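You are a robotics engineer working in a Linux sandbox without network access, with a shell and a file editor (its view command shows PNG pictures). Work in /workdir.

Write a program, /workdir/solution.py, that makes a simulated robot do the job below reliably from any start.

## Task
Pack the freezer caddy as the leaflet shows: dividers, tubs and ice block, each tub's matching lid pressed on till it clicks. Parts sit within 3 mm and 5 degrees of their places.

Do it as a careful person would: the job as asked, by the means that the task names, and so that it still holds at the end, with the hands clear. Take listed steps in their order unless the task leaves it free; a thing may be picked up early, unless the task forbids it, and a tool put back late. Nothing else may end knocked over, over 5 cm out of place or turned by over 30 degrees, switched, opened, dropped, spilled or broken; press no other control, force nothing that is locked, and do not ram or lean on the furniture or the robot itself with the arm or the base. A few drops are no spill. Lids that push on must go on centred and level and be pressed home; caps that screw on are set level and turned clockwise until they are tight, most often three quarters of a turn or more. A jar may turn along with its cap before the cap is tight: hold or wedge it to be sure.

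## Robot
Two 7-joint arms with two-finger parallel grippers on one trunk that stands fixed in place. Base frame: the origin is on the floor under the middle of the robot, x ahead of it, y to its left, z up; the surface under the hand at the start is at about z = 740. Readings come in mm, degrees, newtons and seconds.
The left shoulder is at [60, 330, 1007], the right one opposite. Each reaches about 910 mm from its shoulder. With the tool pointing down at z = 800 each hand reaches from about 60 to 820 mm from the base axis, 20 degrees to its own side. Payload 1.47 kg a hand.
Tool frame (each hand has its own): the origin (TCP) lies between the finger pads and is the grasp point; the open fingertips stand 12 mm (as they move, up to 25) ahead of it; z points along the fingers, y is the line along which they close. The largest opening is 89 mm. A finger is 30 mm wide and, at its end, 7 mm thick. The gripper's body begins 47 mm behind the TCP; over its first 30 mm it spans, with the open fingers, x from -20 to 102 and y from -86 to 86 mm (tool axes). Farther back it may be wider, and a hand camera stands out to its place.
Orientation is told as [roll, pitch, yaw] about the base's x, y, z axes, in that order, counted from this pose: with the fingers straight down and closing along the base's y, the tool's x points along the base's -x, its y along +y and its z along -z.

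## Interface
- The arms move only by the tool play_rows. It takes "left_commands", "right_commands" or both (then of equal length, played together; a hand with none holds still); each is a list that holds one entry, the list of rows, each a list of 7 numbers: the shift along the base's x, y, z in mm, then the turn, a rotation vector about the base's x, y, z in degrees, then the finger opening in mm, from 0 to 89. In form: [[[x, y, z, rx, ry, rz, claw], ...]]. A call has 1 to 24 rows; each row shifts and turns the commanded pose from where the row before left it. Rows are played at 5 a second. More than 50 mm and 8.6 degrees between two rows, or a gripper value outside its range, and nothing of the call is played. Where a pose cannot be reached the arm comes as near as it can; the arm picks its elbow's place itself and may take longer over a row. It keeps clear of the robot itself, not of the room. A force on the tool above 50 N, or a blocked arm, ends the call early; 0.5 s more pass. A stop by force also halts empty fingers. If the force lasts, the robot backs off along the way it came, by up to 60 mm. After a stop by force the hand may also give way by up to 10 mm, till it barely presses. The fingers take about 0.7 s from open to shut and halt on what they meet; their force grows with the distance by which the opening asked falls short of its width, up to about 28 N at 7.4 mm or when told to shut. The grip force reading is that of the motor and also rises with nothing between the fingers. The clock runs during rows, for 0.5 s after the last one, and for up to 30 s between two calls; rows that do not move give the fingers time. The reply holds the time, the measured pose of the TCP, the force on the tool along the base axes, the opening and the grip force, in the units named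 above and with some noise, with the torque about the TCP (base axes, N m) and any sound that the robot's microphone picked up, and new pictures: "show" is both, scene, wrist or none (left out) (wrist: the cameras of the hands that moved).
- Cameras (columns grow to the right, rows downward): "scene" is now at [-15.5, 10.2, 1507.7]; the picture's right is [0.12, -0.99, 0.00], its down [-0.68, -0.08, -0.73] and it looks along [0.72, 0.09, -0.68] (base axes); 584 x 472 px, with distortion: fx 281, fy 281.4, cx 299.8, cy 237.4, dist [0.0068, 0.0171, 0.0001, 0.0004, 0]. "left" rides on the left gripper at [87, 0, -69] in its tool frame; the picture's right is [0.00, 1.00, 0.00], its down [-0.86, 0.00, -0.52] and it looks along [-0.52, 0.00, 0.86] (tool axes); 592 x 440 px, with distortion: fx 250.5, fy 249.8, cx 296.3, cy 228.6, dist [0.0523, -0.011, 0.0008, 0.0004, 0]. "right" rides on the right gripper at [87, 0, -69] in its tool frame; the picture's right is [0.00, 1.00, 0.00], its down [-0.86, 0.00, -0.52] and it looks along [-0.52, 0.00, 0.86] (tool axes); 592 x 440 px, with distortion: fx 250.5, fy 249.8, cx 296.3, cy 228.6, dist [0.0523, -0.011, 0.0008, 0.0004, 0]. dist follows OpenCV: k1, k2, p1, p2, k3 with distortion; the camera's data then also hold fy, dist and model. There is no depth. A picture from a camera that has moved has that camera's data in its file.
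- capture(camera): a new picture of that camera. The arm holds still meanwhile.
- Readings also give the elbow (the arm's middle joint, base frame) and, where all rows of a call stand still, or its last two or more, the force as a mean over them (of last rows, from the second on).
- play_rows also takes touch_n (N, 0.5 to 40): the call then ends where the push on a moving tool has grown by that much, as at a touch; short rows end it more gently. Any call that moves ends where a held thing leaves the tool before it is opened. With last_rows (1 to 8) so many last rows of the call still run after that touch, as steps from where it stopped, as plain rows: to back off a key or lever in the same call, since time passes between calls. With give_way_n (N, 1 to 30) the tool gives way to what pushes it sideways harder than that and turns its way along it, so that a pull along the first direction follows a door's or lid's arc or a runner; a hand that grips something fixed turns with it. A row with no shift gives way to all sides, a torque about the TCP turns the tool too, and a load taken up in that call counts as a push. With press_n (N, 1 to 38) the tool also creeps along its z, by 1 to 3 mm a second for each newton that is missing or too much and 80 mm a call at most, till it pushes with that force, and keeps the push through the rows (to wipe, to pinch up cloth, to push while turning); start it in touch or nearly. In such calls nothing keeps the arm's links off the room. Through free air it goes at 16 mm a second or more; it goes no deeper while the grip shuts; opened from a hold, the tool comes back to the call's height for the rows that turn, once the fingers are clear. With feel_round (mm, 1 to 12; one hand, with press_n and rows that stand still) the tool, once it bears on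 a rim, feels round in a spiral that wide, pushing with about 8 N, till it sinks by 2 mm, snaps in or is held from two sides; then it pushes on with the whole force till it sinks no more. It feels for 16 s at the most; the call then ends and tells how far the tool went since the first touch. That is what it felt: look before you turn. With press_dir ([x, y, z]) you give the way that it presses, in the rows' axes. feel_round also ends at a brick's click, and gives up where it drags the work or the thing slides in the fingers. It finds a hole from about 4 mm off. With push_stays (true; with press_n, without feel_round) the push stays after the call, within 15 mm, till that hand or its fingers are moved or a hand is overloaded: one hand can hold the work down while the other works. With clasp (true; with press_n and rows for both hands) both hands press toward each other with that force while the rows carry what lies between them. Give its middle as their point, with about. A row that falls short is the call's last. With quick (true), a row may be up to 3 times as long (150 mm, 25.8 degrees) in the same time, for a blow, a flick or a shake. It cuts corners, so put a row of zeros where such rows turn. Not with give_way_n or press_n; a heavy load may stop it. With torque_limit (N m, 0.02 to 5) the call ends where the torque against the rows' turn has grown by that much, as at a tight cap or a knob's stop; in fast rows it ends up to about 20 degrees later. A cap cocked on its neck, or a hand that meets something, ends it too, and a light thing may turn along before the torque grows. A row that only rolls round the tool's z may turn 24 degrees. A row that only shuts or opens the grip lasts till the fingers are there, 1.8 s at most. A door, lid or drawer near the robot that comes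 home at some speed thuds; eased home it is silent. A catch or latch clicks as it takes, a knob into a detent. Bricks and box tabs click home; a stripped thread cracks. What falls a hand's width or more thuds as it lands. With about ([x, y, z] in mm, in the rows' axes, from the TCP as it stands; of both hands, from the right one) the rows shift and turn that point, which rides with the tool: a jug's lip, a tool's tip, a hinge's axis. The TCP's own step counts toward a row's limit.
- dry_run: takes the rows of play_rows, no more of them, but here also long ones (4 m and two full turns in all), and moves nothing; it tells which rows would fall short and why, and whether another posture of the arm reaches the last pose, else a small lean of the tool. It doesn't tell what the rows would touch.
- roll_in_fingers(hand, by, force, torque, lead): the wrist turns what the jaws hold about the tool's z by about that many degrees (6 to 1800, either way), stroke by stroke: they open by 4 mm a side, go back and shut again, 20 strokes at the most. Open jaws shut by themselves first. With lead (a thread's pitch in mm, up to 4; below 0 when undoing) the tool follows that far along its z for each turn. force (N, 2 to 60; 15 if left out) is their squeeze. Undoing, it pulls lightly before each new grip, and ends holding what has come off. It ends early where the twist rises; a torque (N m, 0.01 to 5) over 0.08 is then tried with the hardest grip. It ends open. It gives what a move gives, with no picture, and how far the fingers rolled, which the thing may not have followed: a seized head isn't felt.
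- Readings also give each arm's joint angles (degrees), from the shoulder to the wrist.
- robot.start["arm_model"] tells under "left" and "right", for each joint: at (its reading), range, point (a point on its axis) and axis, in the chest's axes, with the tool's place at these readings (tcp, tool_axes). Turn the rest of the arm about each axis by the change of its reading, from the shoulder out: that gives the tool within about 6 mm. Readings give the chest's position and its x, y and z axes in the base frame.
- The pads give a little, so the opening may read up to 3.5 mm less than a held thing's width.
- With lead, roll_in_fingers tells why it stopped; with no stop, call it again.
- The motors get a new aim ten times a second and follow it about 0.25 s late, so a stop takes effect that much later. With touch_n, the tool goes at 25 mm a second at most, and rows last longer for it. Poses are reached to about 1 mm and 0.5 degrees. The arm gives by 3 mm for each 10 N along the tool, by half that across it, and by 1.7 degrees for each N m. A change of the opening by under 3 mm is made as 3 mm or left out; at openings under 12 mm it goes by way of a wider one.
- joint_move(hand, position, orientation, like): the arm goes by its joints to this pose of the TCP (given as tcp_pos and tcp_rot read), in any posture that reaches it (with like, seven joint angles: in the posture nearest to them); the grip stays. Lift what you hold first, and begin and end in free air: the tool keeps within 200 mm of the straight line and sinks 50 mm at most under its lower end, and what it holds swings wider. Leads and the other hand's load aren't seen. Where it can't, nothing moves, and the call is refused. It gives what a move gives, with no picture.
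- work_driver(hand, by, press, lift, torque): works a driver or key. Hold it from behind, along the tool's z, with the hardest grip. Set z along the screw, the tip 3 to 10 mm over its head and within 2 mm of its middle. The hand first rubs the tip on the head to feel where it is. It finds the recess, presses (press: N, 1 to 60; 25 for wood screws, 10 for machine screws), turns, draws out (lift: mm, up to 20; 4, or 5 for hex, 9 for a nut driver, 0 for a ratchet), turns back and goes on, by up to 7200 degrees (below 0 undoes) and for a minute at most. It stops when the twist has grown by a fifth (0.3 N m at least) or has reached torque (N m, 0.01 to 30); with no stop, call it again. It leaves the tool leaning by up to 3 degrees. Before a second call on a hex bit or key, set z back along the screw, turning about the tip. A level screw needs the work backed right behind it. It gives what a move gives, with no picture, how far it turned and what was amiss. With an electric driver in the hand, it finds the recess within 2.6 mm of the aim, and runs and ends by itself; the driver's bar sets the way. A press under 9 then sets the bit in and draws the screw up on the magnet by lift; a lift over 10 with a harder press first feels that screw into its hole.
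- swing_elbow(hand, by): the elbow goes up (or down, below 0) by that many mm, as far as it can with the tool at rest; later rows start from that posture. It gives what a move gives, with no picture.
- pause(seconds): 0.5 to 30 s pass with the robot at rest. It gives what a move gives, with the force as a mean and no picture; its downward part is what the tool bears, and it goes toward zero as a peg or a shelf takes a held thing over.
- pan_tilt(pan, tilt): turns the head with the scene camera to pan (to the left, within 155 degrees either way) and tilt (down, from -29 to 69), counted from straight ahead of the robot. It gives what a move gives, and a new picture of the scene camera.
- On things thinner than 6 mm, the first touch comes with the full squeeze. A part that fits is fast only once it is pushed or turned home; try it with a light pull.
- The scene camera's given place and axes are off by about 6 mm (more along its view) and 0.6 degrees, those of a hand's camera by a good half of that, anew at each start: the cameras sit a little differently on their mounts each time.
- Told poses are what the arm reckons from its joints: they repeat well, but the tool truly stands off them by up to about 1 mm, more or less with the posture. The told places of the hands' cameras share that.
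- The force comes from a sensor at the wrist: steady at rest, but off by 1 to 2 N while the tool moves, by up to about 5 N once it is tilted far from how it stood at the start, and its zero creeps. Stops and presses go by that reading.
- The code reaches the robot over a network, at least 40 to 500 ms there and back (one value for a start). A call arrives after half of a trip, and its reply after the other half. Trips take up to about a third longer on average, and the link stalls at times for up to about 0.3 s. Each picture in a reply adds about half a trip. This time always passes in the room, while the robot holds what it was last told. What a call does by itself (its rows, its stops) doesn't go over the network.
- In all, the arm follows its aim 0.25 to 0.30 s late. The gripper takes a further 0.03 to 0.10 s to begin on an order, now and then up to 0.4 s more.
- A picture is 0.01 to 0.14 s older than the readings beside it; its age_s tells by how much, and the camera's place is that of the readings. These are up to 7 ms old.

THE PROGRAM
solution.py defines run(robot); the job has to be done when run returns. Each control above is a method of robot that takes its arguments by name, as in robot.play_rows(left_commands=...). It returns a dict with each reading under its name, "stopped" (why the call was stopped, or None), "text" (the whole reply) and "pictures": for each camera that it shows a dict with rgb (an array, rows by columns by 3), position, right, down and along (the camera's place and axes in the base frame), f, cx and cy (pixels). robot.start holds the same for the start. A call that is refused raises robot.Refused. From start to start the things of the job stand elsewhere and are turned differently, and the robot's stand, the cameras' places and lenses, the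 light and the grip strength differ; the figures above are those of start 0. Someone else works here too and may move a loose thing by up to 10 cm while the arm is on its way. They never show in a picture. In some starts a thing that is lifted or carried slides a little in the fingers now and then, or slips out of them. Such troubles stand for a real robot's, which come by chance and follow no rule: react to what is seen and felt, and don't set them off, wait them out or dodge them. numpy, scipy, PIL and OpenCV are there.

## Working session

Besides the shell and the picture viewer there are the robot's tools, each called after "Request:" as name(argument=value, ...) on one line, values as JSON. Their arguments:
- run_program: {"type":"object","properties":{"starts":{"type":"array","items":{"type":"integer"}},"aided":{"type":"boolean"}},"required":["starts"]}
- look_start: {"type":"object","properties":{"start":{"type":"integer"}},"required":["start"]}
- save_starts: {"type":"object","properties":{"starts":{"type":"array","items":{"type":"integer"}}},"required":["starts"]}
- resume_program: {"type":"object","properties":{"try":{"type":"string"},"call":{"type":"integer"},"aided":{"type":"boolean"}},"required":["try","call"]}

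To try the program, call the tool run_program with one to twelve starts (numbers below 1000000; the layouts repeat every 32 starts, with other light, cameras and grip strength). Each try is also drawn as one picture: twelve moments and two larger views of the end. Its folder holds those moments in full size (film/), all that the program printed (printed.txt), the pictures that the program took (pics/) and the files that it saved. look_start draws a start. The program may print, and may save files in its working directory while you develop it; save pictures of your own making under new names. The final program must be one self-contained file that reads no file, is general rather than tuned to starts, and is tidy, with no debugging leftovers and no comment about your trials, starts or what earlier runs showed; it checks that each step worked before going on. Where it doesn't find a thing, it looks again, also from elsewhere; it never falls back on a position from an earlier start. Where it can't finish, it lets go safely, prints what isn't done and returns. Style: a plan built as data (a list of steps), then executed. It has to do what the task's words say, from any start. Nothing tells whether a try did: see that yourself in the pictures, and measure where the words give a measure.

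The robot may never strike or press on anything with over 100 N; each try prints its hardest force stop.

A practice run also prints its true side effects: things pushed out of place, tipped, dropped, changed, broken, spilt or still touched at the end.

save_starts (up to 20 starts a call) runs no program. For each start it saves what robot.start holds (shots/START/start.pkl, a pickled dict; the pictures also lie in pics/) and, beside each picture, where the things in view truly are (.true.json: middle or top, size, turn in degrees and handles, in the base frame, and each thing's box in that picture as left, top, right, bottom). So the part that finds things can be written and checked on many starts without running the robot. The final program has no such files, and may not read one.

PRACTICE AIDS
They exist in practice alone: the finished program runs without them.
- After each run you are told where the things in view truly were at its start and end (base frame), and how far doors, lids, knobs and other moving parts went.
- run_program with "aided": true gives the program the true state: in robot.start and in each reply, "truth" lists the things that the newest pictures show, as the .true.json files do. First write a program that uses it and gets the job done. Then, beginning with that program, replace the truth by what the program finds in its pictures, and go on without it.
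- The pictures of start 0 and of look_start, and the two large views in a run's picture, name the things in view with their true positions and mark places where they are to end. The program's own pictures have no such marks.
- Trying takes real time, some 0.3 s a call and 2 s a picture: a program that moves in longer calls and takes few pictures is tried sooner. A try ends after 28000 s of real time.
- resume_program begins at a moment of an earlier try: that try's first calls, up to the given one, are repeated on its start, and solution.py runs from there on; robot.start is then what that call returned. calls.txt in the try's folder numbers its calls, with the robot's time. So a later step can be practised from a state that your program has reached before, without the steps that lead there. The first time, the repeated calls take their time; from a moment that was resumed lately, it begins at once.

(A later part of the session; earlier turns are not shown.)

```bash
cd /workdir && cat src/c_things.py src/c_ways.py
```

```text
# ---------------------------------------------------------------- things

@dataclass(eq=False)
class Kind:
    """A sort of thing. Its origin is the middle of its foot, and its length lies along x."""
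    name: str
    size: tuple
    corner: float = 0.0         # the radius of its corners, seen from above
    period: float = 180.0       # the turn after which it looks the same; 0 if it is round
    wall: float = 0.0           # the thickness of its wall, if it is open above
    colour: str = "white"
    levels: tuple = ()          # heights at which its colour fills its outline
    shape: tuple = ()

    def distance(self, points):
        """How far points in its frame lie outside it, seen from above."""
        q = np.abs(points[..., :2]) - np.array(self.size[:2]) / 2 + self.corner
        outside = np.linalg.norm(np.maximum(q, 0), axis=-1) + np.minimum(q.max(-1), 0) - self.corner
        return np.maximum(outside, -outside - self.wall) if self.wall else outside

    def hull(self):
        length, width, height = self.size
        if self.period:
            return corners((-length / 2, length / 2), (-width / 2, width / 2), (0, height))
        return np.r_[circle(length / 2), circle(length / 2, height)]


@dataclass(eq=False)
class Thing:
    kind: Kind
    pose: Pose

    def hull(self):
        return self.pose.world(self.kind.hull())

    def distance(self, points):
        """How far points lie outside it."""
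        local, half = self.pose.local(points), self.kind.size[2] / 2
        return np.maximum(self.kind.distance(local), np.abs(local[..., 2] - half) - half)

    @property
    def middle(self):
        return self.pose.world(Z * self.kind.size[2] / 2)

    @property
    def standing(self):
        """Whether it stands upright on the table or on a floor, as it did at first."""
        return lean(self.pose.R[:, 2]) < 0.1 and self.pose.p[2] < FLOOR + 0.1


def divider(name, length, notches=()):
    """A plate on edge. Its ends and the dark notches in its top edge tell where it lies lengthwise."""
    ends = [(-length / 2, -1), (length / 2, 1)] + [(x - 3.5 * side, side) for x in notches for side in (-1, 1)]
    marks = [((x, y, 36), Y, side * X, 0 * Z) for x, side in ends for y in (-0.9, -0.3, 0.3, 0.9)]
    return Kind(name, (length, 4, 36), colour="teal", levels=(13, 23, 33),
                shape=(box_edges((length, 4, 36), 0.3, "teal", 4, 5, top_only=True),
                       Edges(*np.array(marks).transpose(1, 0, 2), 0, "teal")))


def rim_edges():
    """Both edges of the caddy's rim, which is brighter than what lies beside it."""
    outer, inner = (box_edges((288 - less, 148 - less, 36), 0, "white", 4, 5, top_only=True) for less in (0, 8))
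    outer.top = inner.top = np.zeros(3)
    inner.side = -inner.side
    return outer, inner


def food_edges(colour):
    """The food in a tub shows its colour where it is seen through the tub's mouth."""
    (r0, z0), (r1, z1) = (25.8, 44.5), (26.4, 56.0)
    return ring_edges(r0, [(z0, 0)], 0, colour, (r1, z1)), ring_edges(r1, [(z1, 0)], 0, colour, (r0, z0))


FOODS = {"tomato": "red", "broth": "yellow", "spinach": "green"}
TUBS = {food: Kind(f"{food} tub", (54, 54, 56), 27, 0, colour=colour, levels=(44.5,), shape=food_edges(colour))
        for food, colour in FOODS.items()}
LIDS = {food: Kind(f"{colour} lid", (60, 60, 12), 30, 0, colour=colour, levels=(12,),
                   shape=(ring_edges(29.5, [(12, 1), (0, -1)], 1.5, colour),)) for food, colour in FOODS.items()}
LONG, SHORT = DIVIDERS = divider("long divider", 279, (-70, 0, 70)), divider("short divider", 139)
CLOSED = {food: Kind(f"closed {food} tub", (60, 60, 60), 30, 0, colour=colour, levels=(60,),
                     shape=(ring_edges(29.5, [(60, 1), (48, -1)], 1.5, colour),)) for food, colour in FOODS.items()}
ICE = Kind("ice block", (56, 56, 65), 7, 90, colour="blue", levels=(54,),
           shape=(box_edges((56, 56, 56), 7, "blue", 3, 9, top_only=True), box_edges((56, 56, 56), 7, "blue", 6, 9)))
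CADDY = Kind("caddy", (288, 148, 36), wall=4, shape=rim_edges())
PARTS = [LONG, SHORT, ICE, *TUBS.values(), *LIDS.values()]


def refit(views, thing, within, hiding=(), rise=1):
    """Fits a thing that stands level within so many mm of where it is thought to be."""
    kind = thing.kind
    freedom = (within, within, rise, 0, 0, 100 * within / kind.size[0] if kind.period else 0)
    return fit_outline(views, kind.shape, thing.pose, freedom, (1.5 * within, 3, 1.5), hiding)


def laid_out(views, images, heights):
    """A grid over the table, and on it each view's image: its least over the heights, masked where unseen."""
    grid, layers = Grid((600, np.mean([view.camera.p[1] for view in views])), (340, 520), 2.0), []
    for view, image in zip(views, images):
        layer, seen = zip(*[grid.lay(view, image, z) for z in heights])
        layers.append(np.ma.array(np.min(layer, 0), mask=~np.all(seen, 0)))
    return grid, np.ma.stack(layers)


def blobs(grid, mask, z):
    """The pose, length and width of each patch of the mask."""
    for contour in cv2.findContours(np.uint8(mask), cv2.RETR_EXTERNAL, cv2.CHAIN_APPROX_NONE)[0]:
        middle, sides, yaw = cv2.minAreaRect(contour)
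        yield (upright(grid.point(*middle, z), yaw + 90 * (sides[1] > sides[0])),
               grid.step * (np.sort(sides)[::-1] + 1))


def find_caddy(views, hiding=()):
    """Searches the table for the bright line of the caddy's rim."""
    grid, layers = laid_out(views, [view.bright_lines() for view in views], [TABLE + CADDY.size[2]])
    layer, best = np.float32(layers.mean(0).filled(0)), (0.0, None)
    offsets = Grid((0, 0), 172, grid.step).xy
    for yaw in np.arange(0, 180, 2.0):
        apart = CADDY.distance(offsets @ turn(Z * yaw)[:2, :2])
        rim, beside = np.clip(0.5 - apart / 2, 0, 1), np.abs(apart - 7) < 2
        score = cv2.filter2D(layer, -1, rim / rim.sum() - beside / beside.sum(), borderType=cv2.BORDER_CONSTANT)
        _, top, _, place = cv2.minMaxLoc(score)
        if top > best[0]:
            best = (top, upright(grid.point(*place, TABLE), yaw))
    return best[1] and refit(views, Thing(CADDY, best[1]), 4, hiding)


def find_parts(views):
    """The parts that two views or more agree on, by their colour, size and height; each with how well it fits."""
    found = []
    for kind in PARTS:
        filled = [cv2.morphologyEx(view.coloured(kind.colour), cv2.MORPH_CLOSE, np.ones((5, 5))) for view in views]
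        grid, layers = laid_out(views, filled, FLOOR + np.array(kind.levels))
        for guess, size in [blob for layer in (layers.min(0), *layers) for blob in blobs(grid, layer.filled(0) > 0.4, FLOOR)]:
            known = any(thing.kind is kind and thing.distance(guess.p) < 4 for _, thing in found)
            if np.all(np.abs(size - kind.size[:2]) < 14) and not known:
                fit = refit(views, Thing(kind, guess), 4)
                if fit.support > 0.7 and fit.witnesses > 1 and abs(fit.pose.p[2] - FLOOR) < 8:
                    found.append((fit.support, Thing(kind, upright([*fit.pose.p[:2], FLOOR], fit.pose.yaw))))
    return found


def find_trays(views):
    """The dark trays, whose rims are in the fingers' way."""
    grid, layers = laid_out(views, [view.channel("white") - np.percentile(view.channel("white"), 75) for view in views],
                            [FLOOR + 5])
    dark = cv2.morphologyEx(np.uint8(layers.mean(0).filled(0) < -48), cv2.MORPH_OPEN, np.ones((3, 3), np.uint8))
    return [Thing(Kind("tray", (*size, 11), 10, wall=9), pose) for pose, size in blobs(grid, dark, TABLE)
            if 200 < size[1] <= size[0] < 350]


# ---------------------------------------------------------------- parts that may lie any way up

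def coloured_body(kind):
    """Points whose hull shows the part's colour from every side."""
    if kind in TUBS.values():
        return np.r_[circle(21.5, 1.5), circle(25.8, 44.5)]
    if kind is ICE:
        rounding = 7 * unit(corners((-1, 0, 1), (-1, 0, 1), (-1, 0, 1)))
        return (corners((-21, 21), (-21, 21), (7, 49))[:, None] + rounding).reshape(-1, 3)
    return kind.hull() * (1 if kind.period else (0.98, 0.98, 1))


def evidence(view, kind, known):
    """1 where a pixel has the part's colour, -0.5 where not, and 0 where a known thing may account for it."""
    mask = view.tinted(kind.colour) if kind in TUBS.values() else view.coloured(kind.colour)
    alike = [thing.hull() for thing in known if thing.kind.colour in (kind.colour, "any")]
    return np.float32((1.5 * mask * (1 - view.wood) - 0.5) * view.without(alike))


def sightings(views, kind, known, middle, reach):
    """The points at which the views best agree on a patch of the part's colour that no known thing accounts for."""
    grid, maps = Grid(middle, reach, 4.0), [np.maximum(evidence(view, kind, known), 0) for view in views]
    heights, scores = np.arange(TABLE + 4, TABLE + 115, 10), []
    for z in heights:
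        layers, seen = zip(*[grid.lay(view, image, z) for view, image in zip(views, maps)])
        layer = np.sum(layers, 0) / np.maximum(np.sum(seen, 0), 2.5, dtype=np.float32)
        scores.append(cv2.GaussianBlur(layer, (0, 0), 3.5) - cv2.GaussianBlur(layer, (0, 0), 20))
    best, level, points = np.max(scores, 0), np.argmax(scores, 0), []
    while len(points) < 3 and best.max() > 0.06:
        row, column = np.unravel_index(best.argmax(), best.shape)
        points.append(grid.point(column, row, heights[level[row, column]]))
        print("   sighting", kind.name, points[-1], "%.2f" % best.max()) #DBG
        cv2.circle(best, (int(column), int(row)), 18, -1.0, -1)
    return points


def covered(views, maps, points):
    """The sum and the mean of the evidence that the hull of the points covers in the views."""
    total, area = 0.0, 1.0
    for view, image in zip(views, maps):
        pixels = np.clip(view.project(points), -300, 900)
        low, high = np.maximum(pixels.min(0).astype(int) - 1, 0), np.maximum(pixels.max(0).astype(int) + 3, 0)
        part = image[low[1]:high[1], low[0]:high[0]]
        if part.size:
            inside = np.zeros(part.shape, np.uint8)
            cv2.fillConvexPoly(inside, cv2.convexHull(np.int32((pixels - low) * 16)), 255, cv2.LINE_AA, 4)
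            total += float((part * inside).sum())
            area += float(inside[part != 0].sum())
    return total / 255, total / area


def fit_silhouette(views, kind, point, known):
    """The pose near the point in which the part best covers a patch of its colour, if the two are alike.

    A divider among others is partly hidden, so it also has to keep out of the table and the things around.
    """
    maps, body = [evidence(view, kind, known) for view in views], coloured_body(kind)
    middle = body.mean(0)
    scale = np.r_[4, 4, 4, 8, [8 * min(1, 70 / kind.size[0])] * 2]

    plate = corners(np.linspace(-0.48, 0.48, 29), (0,), np.linspace(-0.45, 0.45, 9)) * kind.size
    near = [thing for thing in known if thing.distance(point) < kind.size[0] / 2 + 30]

    def overlap(points):
        depths = [TABLE + 2 - points[:, 2]] + [1.5 - thing.distance(points) for thing in near]
        return np.clip(np.max(depths, 0), 0, 3).mean()

    def loss(pose):
        clash = 3000 * overlap(pose.world(plate)) if kind in DIVIDERS else 0
        return clash - covered(views, maps, pose.world(body - middle))[0]

    def refined(pose, size, tries):
        options = {"initial_simplex": size * np.eye(7, 6, -1), "maxfev": tries, "xatol": 0.02, "fatol": 1}
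        x = minimize(lambda x: loss(pose.nudged(x * scale)), np.zeros(6), method="Nelder-Mead", options=options).x
        return pose.nudged(x * scale)

    starts = [Pose(point, turn(Z * yaw) @ turn(Y * pitch) @ turn(X * roll))
              for yaw in range(0, 360, 15) for pitch in (-20, 0, 20) for roll in range(0, 181, 30)]
    first, second = sorted([refined(pose, 2, 150) for pose in sorted(starts, key=loss)[:60:6]], key=loss)[:2]
    pose = min([refined(refined(pose, 1.5, 300), 0.4, 250)
                for pose in (first, first @ Pose(R=turn(X * 180)), second)], key=loss)
    total, mean = covered(views, maps, pose.world(body - middle))
    with_margin = covered(views, maps, pose.world(body - middle + 12 * unit(body - middle)))[0]
    print("   silhouette %.2f %.2f" % (mean, with_margin / max(total, 1)), pose.p, "%.0f" % lean(pose.R[:, 2])) #DBG
    alike = mean > 0.3 and with_margin < (1.3 if kind in DIVIDERS else 0.9) * total
    return pose @ Pose(-middle) if alike and TABLE - 5 < pose.p[2] < HIGH else None


def right_way_round(views, kind, pose):
    """Of the poses with the same silhouette, the one in which the part's mark shows where it should.

    The marks are the ice block's cap, the shadow within a lid's skirt and a divider's notches.
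    """
    turns, channel = [0 * X, 180 * X], kind.colour
    if kind is ICE:
        turns, facing = turns + [90 * X, -90 * X, 90 * Y, -90 * Y], Z
        mark, beside = circle(3, 58), circle(18, 56)
    elif kind in LIDS.values():
        channel, facing = "white", -Z
        mark, beside = circle(25.5), circle(18.5)
    else:
        xs, zs = ((-70, 0, 70), (22, 27, 32)) if kind is LONG else ((0,), (4, 9, 14))
        facing, mark = None, corners(np.add.outer(xs, np.arange(-5, 6)).ravel(), (0,), zs)
        beside = mark * (1, 1, -1) + 36 * Z

    def contrast(pose):
        seen = [view for view in views if facing is None or unit(pose.local(view.camera.p) - mark[0]) @ facing > 0.3]
        steps = [np.subtract(*[sample(view.channel(channel), view.project(pose.world(points))).mean()
                               for points in (beside, mark)]) for view in seen]
        return (np.median(steps) if steps else 7.0) + pose.R[2, 2] * (4 if kind in DIVIDERS else 1)

    middle = Pose(coloured_body(kind).mean(0))
    poses = [pose @ middle @ Pose(R=turn(vector)) @ middle.inverse() for vector in turns]
    print("   marks", np.array([contrast(p) for p in poses])) #DBG
    return max(poses, key=contrast)


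def sharpened(views, kind, pose, known):
    """The silhouette's pose, refined by the part's edges.

    A pale tub shows little more than the top of its food, so it is also tried upright.
    A divider's narrow faces are dark, so it looks thinner than it is.
    """
    shape = [box_edges((kind.size[0], 1.2, 36), 0.1, kind.colour, 3, 3)] if kind in DIVIDERS else kind.shape
    guesses, freedom, least = [pose], (3, 3, 3, 6, 4, 4 * bool(kind.period)), 0.4
    if kind in TUBS.values():
        guesses += [Pose(pose.world(Z * 28) - Z * height) for height in (28, 40)]
        freedom, least = (4, 4, 6, 10, 10, 0), 0.7
    alike = [thing.hull() for thing in known if kind in DIVIDERS and thing.kind in DIVIDERS]
    fits = [fit_outline(views, shape, guess, freedom, (2 * freedom[2], 4, 2, 1.5), alike) for guess in guesses]
    fit = max(fits, key=lambda fit: fit.count * (fit.support > least))
    print("   outline", fit.change, "%.2f" % fit.support, fit.count, fit.witnesses) #DBG
    return fit.pose if fit.support > least and fit.witnesses > 2 else pose


def find_stray(views, kind, point, known):
    """The part that lies near the point in whatever way, or None."""
    nearer = sightings(views, kind, known, point, 80)
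    pose = nearer and fit_silhouette(views, kind, nearer[0], known)
    if not pose:
        return None
    pose = sharpened(views, kind, pose, known)
    if kind not in TUBS.values():
        pose = right_way_round(views, kind, pose)
    if lean(pose.R[:, 2]) < (3.5 if kind in LIDS.values() else 8) and pose.p[2] < FLOOR + 5:
        fit = refit(views, Thing(kind, upright([*pose.p[:2], TABLE + 2], pose.yaw)), 4, rise=3)
        print("   level", fit.pose.p, "%.2f" % fit.support, fit.count) #DBG
        if fit.support > 0.7 and fit.pose.p[2] < FLOOR + 1.5:
            pose = upright([*fit.pose.p[:2], TABLE if fit.pose.p[2] < TABLE + 2 else FLOOR], fit.pose.yaw)
    return Thing(kind, pose)
```

```bash
cd /workdir && cat src/d_arm.py src/e_grips.py
```

```text
# ---------------------------------------------------------------- arms

OPEN = 89.0
WRIST = 247.0                   # behind the TCP
WRIST_ASIDE = 76.0              # from the tool's axis
UPPER_ARM, FOREARM = 297.7, 351.2
FOREARM_KINK = 12.75            # between the forearm's axis and the line from the elbow to the wrist
LONGEST_STRETCH = 641.0         # from the shoulder to the wrist, with the elbow a little bent
SHOULDER_ROLL, WRIST_ROLL = 2, 4
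HOME = np.array([370.0, 380.0, 1000.0])         # of the left hand
HOME_POSTURE = [5.0, -34.0, -10.0, 141.0, -6.0, 72.0, -48.0]


def swing_and_yaw(R):
    """Splits the tool's axes into a lean from the vertical (a rotation vector) and a yaw that follows it."""
    axis = np.cross(-Z, R[:, 2])
    swing = unit(axis) * np.degrees(np.arctan2(np.linalg.norm(axis), -R[2, 2]))
    yaw = heading((turn(-swing) @ R @ FINGERS_DOWN)[:, 0])
    return turn(-Z * yaw) @ swing, yaw


class Arm:
    """One arm with its gripper and camera. Keeps track of the commanded pose."""

    def __init__(self, body, side):
        self.body, self.side = body, side
        self.sign = 1 if side == "left" else -1
        model = body.reading["arm_model"][side]
        self.shoulder = np.array(model["point"][0]) + body.reading["chest position"]
        self.aim, self.claw = self.pose, OPEN
        self.mount, self.white, self.calibrated = np.zeros(6), np.ones(3), False

    def read(self, name):
        return self.body.reading[f"{self.side}_{name}"]

    @property
    def pose(self):
        R = Rotation.from_euler("xyz", self.read("tcp_rot"), degrees=True).as_matrix()
        return Pose(self.read("tcp_pos"), R @ FINGERS_DOWN)

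    @property
    def gap(self):
        return self.read("finger_gap")

    @property
    def force(self):
        return np.array(self.read("ft_force"))

    def stretch(self, pose):
        """The least distance from the shoulder at which the wrist can lie for this tool pose."""
        x, y, z = pose.local(self.shoulder)
        return float(np.hypot(np.hypot(x, y) - WRIST_ASIDE, z + WRIST))

    def forearm(self, pose):
        """The direction of the forearm in the tool's frame, with the elbow up."""
        direction = -pose.local(self.shoulder)
        for _ in range(2):
            line = pose.world([*-WRIST_ASIDE * unit(direction[:2]), -WRIST]) - self.shoulder
            length, level = np.sqrt(line @ line), unit(line * (1, 1, 0))
            at_wrist = np.arccos(min((length ** 2 + FOREARM ** 2 - UPPER_ARM ** 2) / (2 * length * FOREARM), 1))
            slope = np.arcsin(line[2] / length) - at_wrist - np.radians(FOREARM_KINK)
            direction = (np.cos(slope) * level + np.sin(slope) * Z) @ pose.R
        return direction

    def twist(self, pose):
        """How far the last joint is from the middle of its range, counted like a yaw."""
        return heading(self.forearm(pose))

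    def strain(self, pose):
        """Near 0 for an easy pose, and 1 at a limit.

        The limits are the reach, the last joint's range, a straight wrist and the other hand in its home pose.
        """
        forearm = self.forearm(pose)
        twist, apart = abs(heading(forearm)), flat_distance(pose.world(-Z * 120), HOME * (1, -self.sign, 1))
        excess = ((self.stretch(pose) - LONGEST_STRETCH + 25) / 25, (twist - 90) / 50, (30 - lean(forearm)) / 18,
                  (300 - apart) / 70)
        return twist / 900 + sum(max(0.0, part) ** 3 for part in excess)

    def within_reach(self, pose):
        """The pose, drawn toward the shoulder as far as need be."""
        inward = unit((self.shoulder - pose.p) * (1, 1, 0))
        return pose.shifted(1.1 * max(0.0, self.stretch(pose) - LONGEST_STRETCH) * inward)

    def path(self, start, twist, goal, step, pivot):
        """Poses from start to goal, with pivot (tool frame) on a straight line and the wrist not wound up."""
        (swing0, yaw0), (swing1, yaw1) = swing_and_yaw(start.R), swing_and_yaw(goal.R)
        a, b = start.world(pivot), goal.world(pivot)
        spin = wrap(yaw1 - yaw0)
        ahead = twist + spin - wrap(heading(goal.p - self.shoulder) - heading(start.p - self.shoulder))
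        spin += 360 * round((self.twist(goal) - ahead) / 360) if abs(ahead) > 150 else 0
        angle = np.hypot(spin, np.linalg.norm(swing1 - swing0))
        length = np.linalg.norm(b - a) + np.radians(angle) * np.linalg.norm(pivot)
        count = int(np.ceil(max(length / step, angle / 8.0, 1e-6)))
        weights = np.r_[0.4, np.ones(count), 0.4] if step > 10 and count > 1 else np.ones(count)
        poses = []
        for t in np.cumsum(weights) / weights.sum():
            R = turn(Z * (yaw0 + t * spin)) @ turn(swing0 + t * (swing1 - swing0)) @ FINGERS_DOWN
            pose = Pose(a + t * (b - a) - R @ pivot, R)
            poses.append(self.within_reach(pose) if abs(spin) > 20 else pose)
        return poses

    def play(self, poses, **options):
        """Plays rows through the poses. Gives the reason for a stop, or None."""
        for first in range(0, len(poses), 24):
            part = poses[first:first + 24]
            rows = [[*(b.p - a.p).tolist(), *turn_vector(b.R @ a.R.T).tolist(), float(self.claw)]
                    for a, b in zip([self.aim] + part, part)]
            reply = self.body.call("play_rows", **{f"{self.side}_commands": [rows]}, **options)
            self.aim = self.pose if reply["stopped"] else part[-1]
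            if reply["stopped"]:
                return reply["stopped"]
        return None

    def move(self, *goals, step=45.0, pivot=np.zeros(3), touch=None):
        """Goes through the goals. With touch, tells whether it stopped on something; else it has to arrive."""
        poses, start = [], self.aim
        twist = self.sign * self.read("joint angles")[6]
        for goal in goals:
            poses += self.path(start, twist, goal, step, pivot)
            start, twist = goal, self.twist(goal)
        stopped = self.play(poses + [start], **({"touch_n": touch} if touch else {}))
        if stopped:
            if touch and "force" in stopped:
                return True
            raise Trouble(f"the {self.side} arm was {stopped}")
        here = self.pose
        shift, angle = here.p - start.p, turn_vector(here.R @ start.R.T)
        if np.linalg.norm(shift) > 6 or np.linalg.norm(angle) > 2.5:
            self.aim = here
            raise FellShort(f"the {self.side} arm fell short by {np.linalg.norm(shift):.0f} mm "
                            f"and {np.linalg.norm(angle):.0f} degrees")
        if not touch:
            self.aim = Pose(start.p + 0.4 * shift, turn(0.4 * angle) @ start.R)
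        if not touch and step > 20 and len(poses) > 5:
            self.raise_elbow()
        return False

    def raise_elbow(self):
        """The elbow creeps sideways as the arm works, toward the wall or the head. This swings it back up."""
        across = unit(np.cross(Z, self.pose.world(-WRIST * Z) - self.shoulder))
        if abs((self.read("elbow") - self.shoulder) @ across) > 90:
            before = self.read("elbow"), self.pose.p #DBG
            reply = self.body.call("swing_elbow", hand=self.side, by=150)
            print("   elbow", self.side, before[0], self.read("elbow"), self.pose.p - before[1], reply["stopped"]) #DBG

    def turned_over(self, joint):
        """Whether that joint has swung round, so that it and its neighbours near the ends of their ranges."""
        return abs(self.read("joint angles")[joint]) > 100

    def way_up(self, held=NOTHING):
        """Poses that lead straight up, and on till the hand is clear of whatever may have fallen."""
        return lifted(self.aim, held), self.within_reach(lifted(self.aim, held, HIGH))

    def go_home(self):
        """Goes up and out of the other arm's way, and turns back the shoulder and the wrist."""
        home = Pose(HOME * (1, self.sign, 1), tool_axes(135 * self.sign))
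        with suppress(FellShort):
            if np.linalg.norm(self.pose.p - home.p) > 10:
                self.move(*self.way_up(), *[] if self.turned_over(WRIST_ROLL) else [home])
        if np.linalg.norm(self.pose.p - home.p) > 10 or self.turned_over(SHOULDER_ROLL) or self.turned_over(WRIST_ROLL):
            before = self.read("joint angles") #DBG
            self.body.call("joint_move", hand=self.side, position=home.p.tolist(), orientation=[0, 0, 135 * self.sign],
                           like=HOME_POSTURE)
            self.aim = home
            print("   unwound", self.side, before, self.read("joint angles"), self.pose.p) #DBG

    def press(self, force, sink):
        """Pushes down till something clicks, the force is reached or the tool has sunk so far; then eases off.

        The arm's joints give under the push, so each step steers the tool back over the spot.
        """
        start, rest = self.pose, self.force[2]
        for _ in range(20):
            here = self.pose
            if self.body.clicked or self.force[2] - rest > force or start.p[2] - here.p[2] > sink:
                break
            goal = Pose(self.aim.p + (start.p - here.p) * (1, 1, 0) - 2.5 * Z, start.R @ here.R.T @ self.aim.R)
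            if self.play([goal]):
                break
        print("   pressed", _, self.pose.p - start.p, self.force) #DBG
        self.move(Pose([*start.p[:2], self.pose.p[2]], start.R), step=5)

    def set_claw(self, opening):
        self.claw = opening
        self.play([self.aim] * 2)

    @property
    def holding(self):
        return self.gap > self.claw + 2

    def shut_on(self, width, within):
        """Grips something of about that width, or else opens again."""
        opening = self.claw
        self.set_claw(max(0.0, width - within - 9))
        gap = self.gap
        if not self.holding or abs(gap - width) > within:
            self.set_claw(opening)
            raise Trouble(f"the {self.side} fingers shut to {gap:.0f} mm instead of {width:.0f} mm")

    def look(self):
        picture = self.body.call("capture", camera=self.side)["pictures"][self.side]
        return View(picture, self.pose, self.gap, self.mount, self.white)

    def calibrate(self):
        """Finds the camera's mount and colour cast from views of the bare table before the robot."""
        stations = [(0, 0, 160, 45, 0), (0, 0, 100, 135, 0), (0, 0, 160, 225, 0), (0, 0, 100, 305, 0),
                    (0, 0, 100, 225, 0), (0, 0, 130, 180, 25), (0, 170, 160, 135, 0), (0, 0, 160, 135, 0),
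                    (0, -150, 160, 135, 0), (-30, 0, 130, 110, -22), (0, -30, 100, 45, 0)]
        for x, y in ((390, 200), (340, 110)):
            views = []
            for dx, dy, height, yaw, tilt in stations:
                self.move(Pose((x + dx, self.sign * (y + dy), TABLE + height), tool_axes(self.sign * yaw, tilt)))
                views.append(self.look())
            mount = find_mount(views)
            if mount is not None:
                pixels = np.concatenate([view.rgb[view.free > 0][::20] for view in views])
                grey = pixels[(np.ptp(pixels, axis=1) < 0.3 * pixels.max(1)) & (pixels.max(1) > 80)]
                self.mount, self.white = mount, np.median(grey / grey.mean(1, keepdims=True), 0)
                self.calibrated = True
                return
        raise Trouble(f"the {self.side} camera could not be calibrated")


class Body:
    """The robot, with its newest readings and what it has heard."""

    def __init__(self, robot):
        self.robot, self.reading = robot, dict(robot.start)
        self.clicked = False
        self.left, self.right = Arm(self, "left"), Arm(self, "right")

    def call(self, control, **arguments):
        try:
            reply = getattr(self.robot, control)(**arguments)
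        except self.robot.Refused as refusal:
            raise Trouble(f"{control} was refused: {refusal}")
        self.reading.update(reply)
        self.clicked |= any(line.startswith("heard") and ("snap" in line or "click" in line)
                            for line in reply["text"].splitlines())
        return reply

    def other(self, arm):
        return self.right if arm is self.left else self.left


# ---------------------------------------------------------------- choosing grips

@dataclass
class Handle:
    """How a kind of thing is held."""
    width: float                # between the pads
    low: float                  # of the fingertips over the thing's foot
    tilts: tuple                # of the tool, about the line along which it closes
    shifts: tuple = (0,)        # of the grip along the thing, toward the wrist
    leans: tuple = (0,)         # of the tool across the thing as it picks, which the thing can follow
    period: float = 0.0         # the turn after which the grip is the same; 0 if the grip is on something round


def handle_of(kind):
    if kind is LONG:
        return Handle(4, 17, (0, 10, 20, 30), (35, 105), (0, -2, 2, -4, 4, -6, 6, -8, 8), 180)
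    if kind is SHORT:
        return Handle(4, 16, (0, 10, 20, 30), (24,), (0, -2, 2, -4, 4, -6, 6), 180)
    if kind is ICE:
        return Handle(16, 57.5, (0, 5, 10))
    if kind in TUBS.values():
        return Handle(54, 39, (0, 5, 10, 15, 20))
    return Handle(60, kind.size[2] - 10.5, (0, 5, 10, 15, 20, 25, 30))


def opening_for(width):
    """The opening with which the fingers come and go."""
    return width + (20 if width < 20 else 12)


def holds(kind):
    """Poses of the tool in the thing's frame, each with its cost."""
    handle = handle_of(kind)
    for tilt, shift in itertools.product(handle.tilts, handle.shifts):
        R = tool_axes(0, tilt)
        aside = 0.0 if handle.period else min(9.0, 0.45 * tilt)
        tip = np.array([shift - aside, 0, handle.low + 15 * np.sin(np.radians(tilt))])
        cost = ((tilt - 10) / 30) ** 2 if handle.period else tilt / 15
        yield Pose(tip - R[:, 2] * fingertip(handle.width), R), cost + 0.002 * shift


@lru_cache(maxsize=None)
def gripper_points(width):
    """Points on the fingers, on the way that they close, and on the gripper's body and camera, in the tool frame."""
    tip, half = fingertip(opening_for(width)), opening_for(width) / 2
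    finger = np.r_[corners(np.linspace(-15, 15, 5), (half + 7,), (tip, tip - 12, tip - 25, tip - 38)),
                   corners(np.linspace(-15, 15, 5), (half + 1, width / 2 + 2), (fingertip(width),)),
                   corners((-9, 0, 9), (half + 12.5,), (tip - 8, tip - 22, tip - 38)),
                   corners((-15, 15), (half + 18,), (tip - 38,)), corners((-15, 15), (half + 44,), (tip - 66,)),
                   corners((-22, 60, 104), (0, 48), (-47, -77))]
    return np.r_[finger, finger * (1, -1, 1)]


def room_cost(tool, points, obstacles):
    """Grows as the points, which ride with the tool, come within a few mm of an obstacle."""
    near = [thing for thing in obstacles if flat_distance(thing.pose.p, tool.p) < 130 + thing.kind.size[0] / 2]
    return (max([0.0] + [7 - thing.distance(tool.world(points)).min() for thing in near]) / 3) ** 2


def reach_cost(arm, tool):
    return 3 * max(arm.strain(tool), arm.strain(tool.shifted(Z * 70)))


def lifted(tool, held=NOTHING, height=CLEAR):
    """The tool pose, raised till the fingers and the points that they hold are above that height."""
    lowest = tool.world(np.r_[corners((-15, 15), (-20, 20), (25,)), held])[:, 2].min()
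    return tool.shifted(Z * max(0.0, height - lowest))


def viewpoint(tool, point, bearing):
    """The tool pose, shifted level till its camera sees the point so many degrees beyond its axis."""
    ray = tool.R @ turn(Y * (bearing - CAMERA_TILT)) @ Z
    eye = tool.world(CAMERA_IN_TOOL)
    return tool.shifted(point - eye - ray * (point[2] - eye[2]) / ray[2])


@dataclass
class Grip:
    """A way to bring a thing to its place: the tool lies at frame @ hold."""
    arm: Arm
    hold: Pose
    pick: Pose                  # the frame at which it is picked, in the thing's frame
    place: Pose                 # the frame at which it is set down, in the place's frame
    cost: float


def best_frame(arm, width, hold, pose, frames, obstacles):
    """The cheapest of the frames (each with its own cost) for the hold, at a thing or a place with this pose."""
    points, best = gripper_points(width), (np.inf, None)
    for frame, cost in frames:
        tool = pose @ frame @ hold
        cost += reach_cost(arm, tool)
        if cost < best[0]:
            cost += room_cost(tool, points, obstacles)
            best = min(best, (cost, frame), key=lambda entry: entry[0])
    return best


def choose_grip(arms, thing, around_thing, place, around_place):
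    """The arm, hold and turns that are easiest to reach and keep farthest from the things around."""
    kind, handle = thing.kind, handle_of(thing.kind)
    turns = np.arange(0, 360, handle.period or 5)
    picks = [(Pose(R=turn(Z * yaw) @ turn(X * roll)), (roll / 4) ** 2) for yaw in turns for roll in handle.leans]
    grips = []
    for arm, (hold, cost) in itertools.product(arms, holds(kind)):
        pick_cost, pick = best_frame(arm, handle.width, hold, thing.pose, picks, around_thing)
        yaws = pick.yaw + np.arange(0, 360, kind.period) if kind.period else turns
        places = [(upright((0, 0, 0), yaw), 0.0) for yaw in yaws]
        place_cost, set_down = best_frame(arm, handle.width, hold, place, places, around_place)
        grips.append(Grip(arm, hold, pick, set_down, cost + pick_cost + place_cost))
    return min(grips, key=lambda grip: grip.cost)
```

```bash
cd /workdir && cat src/e_pinches.py src/shim.py build.py sub.py s.sh r.sh
```

```text
# ---------------------------------------------------------------- grips for parts that have fallen

MEETING_POINT = np.array([440.0, 0.0, 1000.0])
COLLISION = 3.4                 # the room_cost of fingers that pass within 1.5 mm of something


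@dataclass
class Pinch:
    """A grip from any side."""
    hold: Pose                  # the tool's pose in the thing's frame
    width: float
    depth: float                # of the fingertips beyond the line along which they close
    cost: float
    stands_it_up: bool          # whether the thing can be set upright on the table from this grip


def pinch_lines(kind):
    """Lines along which the fingers can close on a part: the middle, direction and length of each."""
    if kind in DIVIDERS:
        xs = np.linspace(-145, 145, 13) if kind is LONG else np.linspace(-78, 78, 9)
        return [((x, 0, z), across, width) for x in xs for z, across, width in ((18, Z, 36), (9, Y, 4), (27, Y, 4))]
    if kind is CADDY:
        return [(middle, Y, 4) for middle in corners((-105, -35, 35, 105), (-72, 72), (30,))]
    if kind is ICE:
        return [((*shift * np.cross(Z, across)[:2], z), across, 56)
                for z in (18, 46) for across in (X, Y) for shift in (-18, 0, 18)]
    levels = ((6, 60),) if kind in LIDS.values() else ((16, 50), (46, 54))
    return [((0, 0, z), across, width) for z, width in levels for across in circle(1)[:12]]


@lru_cache(maxsize=None)
def pinches(kind):
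    options = []
    for middle, across, width in pinch_lines(kind):
        for angle, side, depth in itertools.product(range(0, 360, 15), (1, -1), (1.2, 4.5, 10)):
            ahead = turn(across * angle) @ (Y if across[2] else Z)
            slant = abs(ahead[0]) * (kind in DIVIDERS)
            if slant < 0.6:
                axes = np.c_[np.cross(side * across, ahead), side * across, ahead]
                hold = Pose(middle + ahead * (depth - 15 * slant - fingertip(width)), axes)
                overhang = max(0.0, abs(middle[0]) + 12 - kind.size[0] / 2) * (kind in DIVIDERS)
                cost = (10 - depth) / 6 + 2 * slant + np.hypot(*middle[:2]) / 100 + overhang * (1 + 20 * slant) / 6
                options.append(Pinch(hold, width, depth, cost,
                                     lean(-ahead) < 35 and hold.world(gripper_points(width))[:, 2].min() > 1))
    return options


@lru_cache(maxsize=None)
def gripper_cloud(width):
    """Points all through the open gripper and its camera, in the tool frame."""
    hulls = gripper_hulls(opening_for(width)) + [corners((20, 104), (-48, 48), (-47, -90))]
    return np.concatenate([np.linspace(a, b, 6) for hull in hulls for a, b in itertools.combinations(hull, 2)])


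@dataclass
class Handover:
    """The second hand's grip, and the thing's pose in the air as that hand takes it."""
    pinch: Pinch
    pose: Pose
    cost: float


def plan_handover(giver, first, taker, kind):
    """The easiest way to pass a part from the first grip to one that stands it up, or None."""
    taken, seconds, options = cKDTree(first.hold.world(gripper_cloud(first.width))), [], []
    for second in pinches(kind):
        if second.stands_it_up and first.hold.R[:, 2] @ second.hold.R[:, 2] < 0.7:
            room = taken.query(second.hold.world(gripper_cloud(second.width)), distance_upper_bound=15)[0].min()
            if room > 5:
                seconds.append((second.cost + (max(0.0, 15 - room) / 6) ** 2, second))
    for cost, second in sorted(seconds, key=lambda entry: entry[0])[:40]:
        apart = second.hold.R[:, 2] - first.hold.R[:, 2]
        facing = Rotation.align_vectors([Y * giver.sign], [unit(apart)])[0].as_matrix()
        for angle in range(0, 360, 15):
            pose = Pose(MEETING_POINT, turn(Y * angle) @ facing) @ Pose(-(first.hold.p + second.hold.p) / 2)
            tools = (giver, pose @ first.hold), (taker, pose @ second.hold)
            strain = sum(3 * arm.strain(tool) + (lean(-tool.R[:, 2]) / 60) ** 2 for arm, tool in tools)
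            dangle = max(0.0, HIGH + 20 - pose.world(kind.hull())[:, 2].min()) / 15
            options.append(Handover(second, pose, cost + strain + dangle ** 2))
    return min(options, key=lambda option: option.cost, default=None)


@dataclass
class Rescue:
    """A way to pick up a thing however it lies."""
    thing: Thing
    pose: Pose                  # the thing's, once it has settled between the pads
    arm: Arm
    pinch: Pinch
    cost: float
    blockers: list              # what has to be moved out of the fingers' way first
    cramped: bool               # whether something that cannot be moved is in their way
    handover: Handover = None


def rescue_options(arms, thing, fixed, movable, failed):
    """All pinches from above. failed lists the tool poses at which the fingers have met something or missed."""
    floor = np.clip(thing.hull()[:, 2].min() - 1, TABLE, FLOOR)
    for pinch in pinches(thing.kind):
        for roll in (0, -6, 6) if pinch.width < 10 else (0,):
            pose = thing.pose @ Pose(R=turn(X * roll))
            tool, points = pose @ pinch.hold, gripper_points(pinch.width)
            if lean(-tool.R[:, 2]) < 62:
                crowding, rooms = room_cost(tool, points, fixed), [room_cost(tool, points, [other]) for other in movable]
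                cost = (pinch.cost + (lean(-tool.R[:, 2]) / 25) ** 2 + (roll / 4) ** 2 + 2 * (not pinch.stands_it_up)
                        + crowding + 8 * (crowding > COLLISION) + sum(min(room, COLLISION) for room in rooms)
                        + 2 * max(0.0, floor - tool.world(points)[:, 2].min())
                        + 5 * sum(np.linalg.norm(other.p - tool.p) < 15 and abs(other.R[:, 1] @ tool.R[:, 1]) > 0.94
                                  for other in failed))
                blockers = [other for other, room in zip(movable, rooms) if room > COLLISION]
                for arm in arms:
                    yield Rescue(thing, pose, arm, pinch, cost + reach_cost(arm, tool), blockers, crowding > COLLISION)


def plan_rescue(arms, thing, fixed, movable, failed):
    """The easiest way to pick up a thing, with a handover if the first grip cannot stand it up."""
    plans = []
    for plan in sorted(rescue_options(arms, thing, fixed, movable, failed), key=lambda plan: plan.cost)[:8]:
        if not plan.pinch.stands_it_up:
            plan.handover = plan_handover(plan.arm, plan.pinch, plan.arm.body.other(plan.arm), thing.kind)
            plan.cost += plan.handover.cost / 2 if plan.handover else np.inf
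        if plan.cost < 35:
            plans.append(plan)
    if not plans:
        raise Trouble(f"the {thing.kind.name} cannot be gripped as it lies")
    print("   rescue costs", np.array([plan.cost for plan in plans])) #DBG
    return min(plans, key=lambda plan: plan.cost)


def way_out(points, shifts, margins):
    """Of the shifts, the one that best keeps the points clear of each thing by the margin given for it."""
    def crowding(shift):
        return sum(max(0.0, margin - thing.distance(points + shift).min()) ** 2 / margin for thing, margin in margins.items())

    return min(shifts, key=lambda shift: crowding(shift) + np.linalg.norm(shift) / 10)


def free_spot(load, obstacles):
    """A pose on the bare table before the robot in which the load can be put down."""
    frames = []
    for x, y, yaw in itertools.product((360, 420), range(-240, 301, 60), range(0, 360, 15)):
        R = turn(Z * yaw) @ load.lay
        hull = load.kind.hull() @ R.T
        pose = Pose(np.array([x, y, TABLE]) - [*hull.mean(0)[:2], hull[:, 2].min()], R)
        middle = np.r_[pose.world(load.kind.hull()).mean(0)[:2], TABLE + 5]
        spine = middle + np.outer(np.linspace(-0.5, 0.5, 9), R[:, 0] * (1, 1, 0)) * load.kind.size[0]
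        room = min(thing.distance(spine).min() for thing in obstacles)
        frames.append((pose, (max(0.0, 80 - room) / 25) ** 2 + abs(y) / 400))
    return best_frame(load.arm, load.width, load.grasp, Pose(), frames, obstacles)[1]


# ---- development shim (not part of the final program)
import pickle as _pickle, sys as _sys, traceback as _tb, base64 as _b64
_run = run
_LOG = []
_STATES = {}
_RESUME = None #RESUME
_BASE = _RESUME[0] if _RESUME else 0
_KINDS = {k.name: k for k in PARTS + [CADDY, *CLOSED.values()]}
class _Proxy:
    def __init__(s, r):
        s._r = r; s.start = dict(r.start); s.Refused = r.Refused
        if _RESUME: s.start = {**_pickle.loads(_b64.b64decode(_RESUME[1]))['reading'], **s.start}
    def __getattr__(s, n):
        f = getattr(s._r, n)
        def g(**k):
            r = f(**k)
            e = {a: b for a, b in r.items() if a != 'pictures'}
            e['pictures'] = {c: {a: b for a, b in p.items() if a != 'rgb'} for c, p in (r.get('pictures') or {}).items()}
            _LOG.append((n, k, e)); return r
        return g
def _t(t): return t and (t.kind.name, t.kind.size, t.kind.corner, t.kind.wall, t.pose.p, t.pose.R)
def _u(t): return t and Thing(_KINDS.get(t[0]) or Kind(t[0], t[1], t[2], wall=t[3], colour='any' if t[0] == 'leaflet' else 'white'), Pose(t[4], t[5]))
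def _state(p):
    return dict(reading={a: b for a, b in p.body.reading.items() if a not in ('pictures', 'truth')},
                arms=[(a.mount, a.white, a.aim.p, a.aim.R, a.claw) for a in p.arms], caddy=_t(p.caddy), leaflet=_t(p.leaflet),
                loose=[_t(t) for t in p.loose], trays=[_t(t) for t in p.trays], done=[PLAN.index(s) for s in p.done], unsure=p.unsure, posts=[_t(t) for t in p.rack], shifted=p.caddy_shifted)
def _restore(p):
    s = _pickle.loads(_b64.b64decode(_RESUME[1]))
    for a, (m, w, ap, aR, c) in zip(p.arms, s['arms']):
        a.mount, a.white, a.claw = m, w, c
        if ap is not None: a.aim = Pose(ap, aR)
    p.caddy, p.leaflet, p.loose, p.trays = _u(s['caddy']), _u(s['leaflet']), [_u(t) for t in s['loose']], [_u(t) for t in s['trays']]
    p.rack, p.caddy_shifted = [_u(t) for t in s.get('posts', [])], s.get('shifted', False)
    p.done = [PLAN[i] for i in s['done']]
    p.unsure = _RESUME[2] or s.get('unsure', False)
    for a in p.arms: a.calibrated = True
_init = Packer.__init__
def _init2(self, *a):
    _init(self, *a)
    if _RESUME: _restore(self)
Packer.__init__ = _init2
_do = Packer.do
def _do2(self, step):
    _STATES[_BASE + len(_LOG)] = _state(self); print('STEP', PLAN.index(step), step); return _do(self, step)
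Packer.do = _do2
_tidy = Packer.tidy
def _tidy2(self):
    _STATES[_BASE + len(_LOG)] = _state(self); return _tidy(self)
Packer.tidy = _tidy2
_look = Arm.look
def _look2(self):
    v = _look(self); _LOG[-1][2]['view'] = (self.side, self.mount, self.white); return v
Arm.look = _look2
_print = print
_OUT = []
def print(*a): _OUT.append(' '.join([f'[{_BASE + len(_LOG)}]', *map(str, a)]))
def run(robot):
    np.set_printoptions(precision=2, suppress=True, linewidth=200)
    try: _run(_Proxy(robot))
    except Exception: print(_tb.format_exc()); _print(_tb.format_exc()[-200:])
    finally:
        _pickle.dump([('none', {}, {'pictures': {}})] * _BASE + _LOG, open('log.pkl', 'wb')); _pickle.dump(_STATES, open('states.pkl', 'wb'))
        open('out.txt', 'w').write('\n'.join(_OUT) + '\n'); _print(sum('Trouble with' in l for l in _OUT), 'troubles;', ' '.join(l[:90] for l in _OUT if 'is packed' in l or 'Stopped' in l))
import sys,glob,pickle,base64
parts=sorted(glob.glob('/workdir/src/[a-z]_*.py'))
extra=[a for a in sys.argv[1:] if a.endswith('.py')]
src=''.join(open(p).read() for p in parts)
open('/workdir/prog.py','w').write(src)
if 'final' in sys.argv: src=''.join(l for l in src.splitlines(True) if '#DBG' not in l)
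for e in extra: src+='\n\n'+open(e).read()
if 'final' not in sys.argv:
    shim=open('/workdir/src/shim.py').read()
    for a in sys.argv[1:]:
        if ':' in a:
            run,call=a.split(':'); S=pickle.load(open(f'/workdir/runs/{run}/states.pkl','rb')); k=max(k for k in S if k<=int(call)); st=S[k]
            if 1:
                import prog as P; t=[t for t in S[min(k for k in S if k>0)]['loose'] if t[0]=='long divider'][0]
                st['posts']=[(q.kind.name,q.kind.size,0,0,q.pose.p,q.pose.R) for q in P.rack_under(P.Pose(t[4],t[5]))]
            if k!=int(call): st['arms']=[(m,w,None,None,c) for m,w,_,_,c in st['arms']]
            shim=shim.replace('None #RESUME',repr((int(call),base64.b64encode(pickle.dumps(st)),k!=int(call))))
    src+=shim
open('/workdir/solution.py','w').write(src)
compile(src,'solution.py','exec'); print(len(src.split('\n')),'lines')
def sub(f,a,b,n=1):
    s=open(f).read(); assert s.count(a)>=1,(f,a); open(f,'w').write(s.replace(a,b) if n==0 else s.replace(a,b,n))
W,N='src/c_ways.py','src/e_pinches.py'
A,B,C,D,E_,F,G='src/a_geometry.py','src/b_vision.py','src/c_things.py','src/d_arm.py','src/e_grips.py','src/f_packer.py','src/g_plan.py'
#!/bin/bash
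# s.sh RUN [from to] : show out.txt
awk -F'[][]' -v a=${2:-0} -v b=${3:-99999} '$2+0>=a && $2+0<=b' runs/$1/out.txt | sed 's/  */ /g; s/\[ /[/g' | cut -c1-${W:-190}
#!/bin/bash
# recovery lines of a run
grep -E "DROPPED|BLOCKED|SHIFTED|DRAWN|Trouble|EXAMINED|RESCUE|touched|pinched|put down|SLID|Error" runs/$1/out.txt | sed 's/ mm from the caddy.s middle//; s/\([0-9]\.[0-9]\)[0-9]*/\1/g; s/  */ /g' | cut -c1-${2:-190}
```

```bash
cd /workdir; python3 build.py final; awk 'length>120 {print FILENAME":"FNR": "length}' solution.py; python3 -m pyflakes solution.py 2>&1 | head
```

```text
1781 lines
solution.py:423: 121
solution.py:558: 126
solution.py:1180: 121
solution.py:1208: 126
solution.py:1456: 125
solution.py:1505: 121
solution.py:1521: 126
solution.py:1633: 123
python3.13: No module named pyflakes
```

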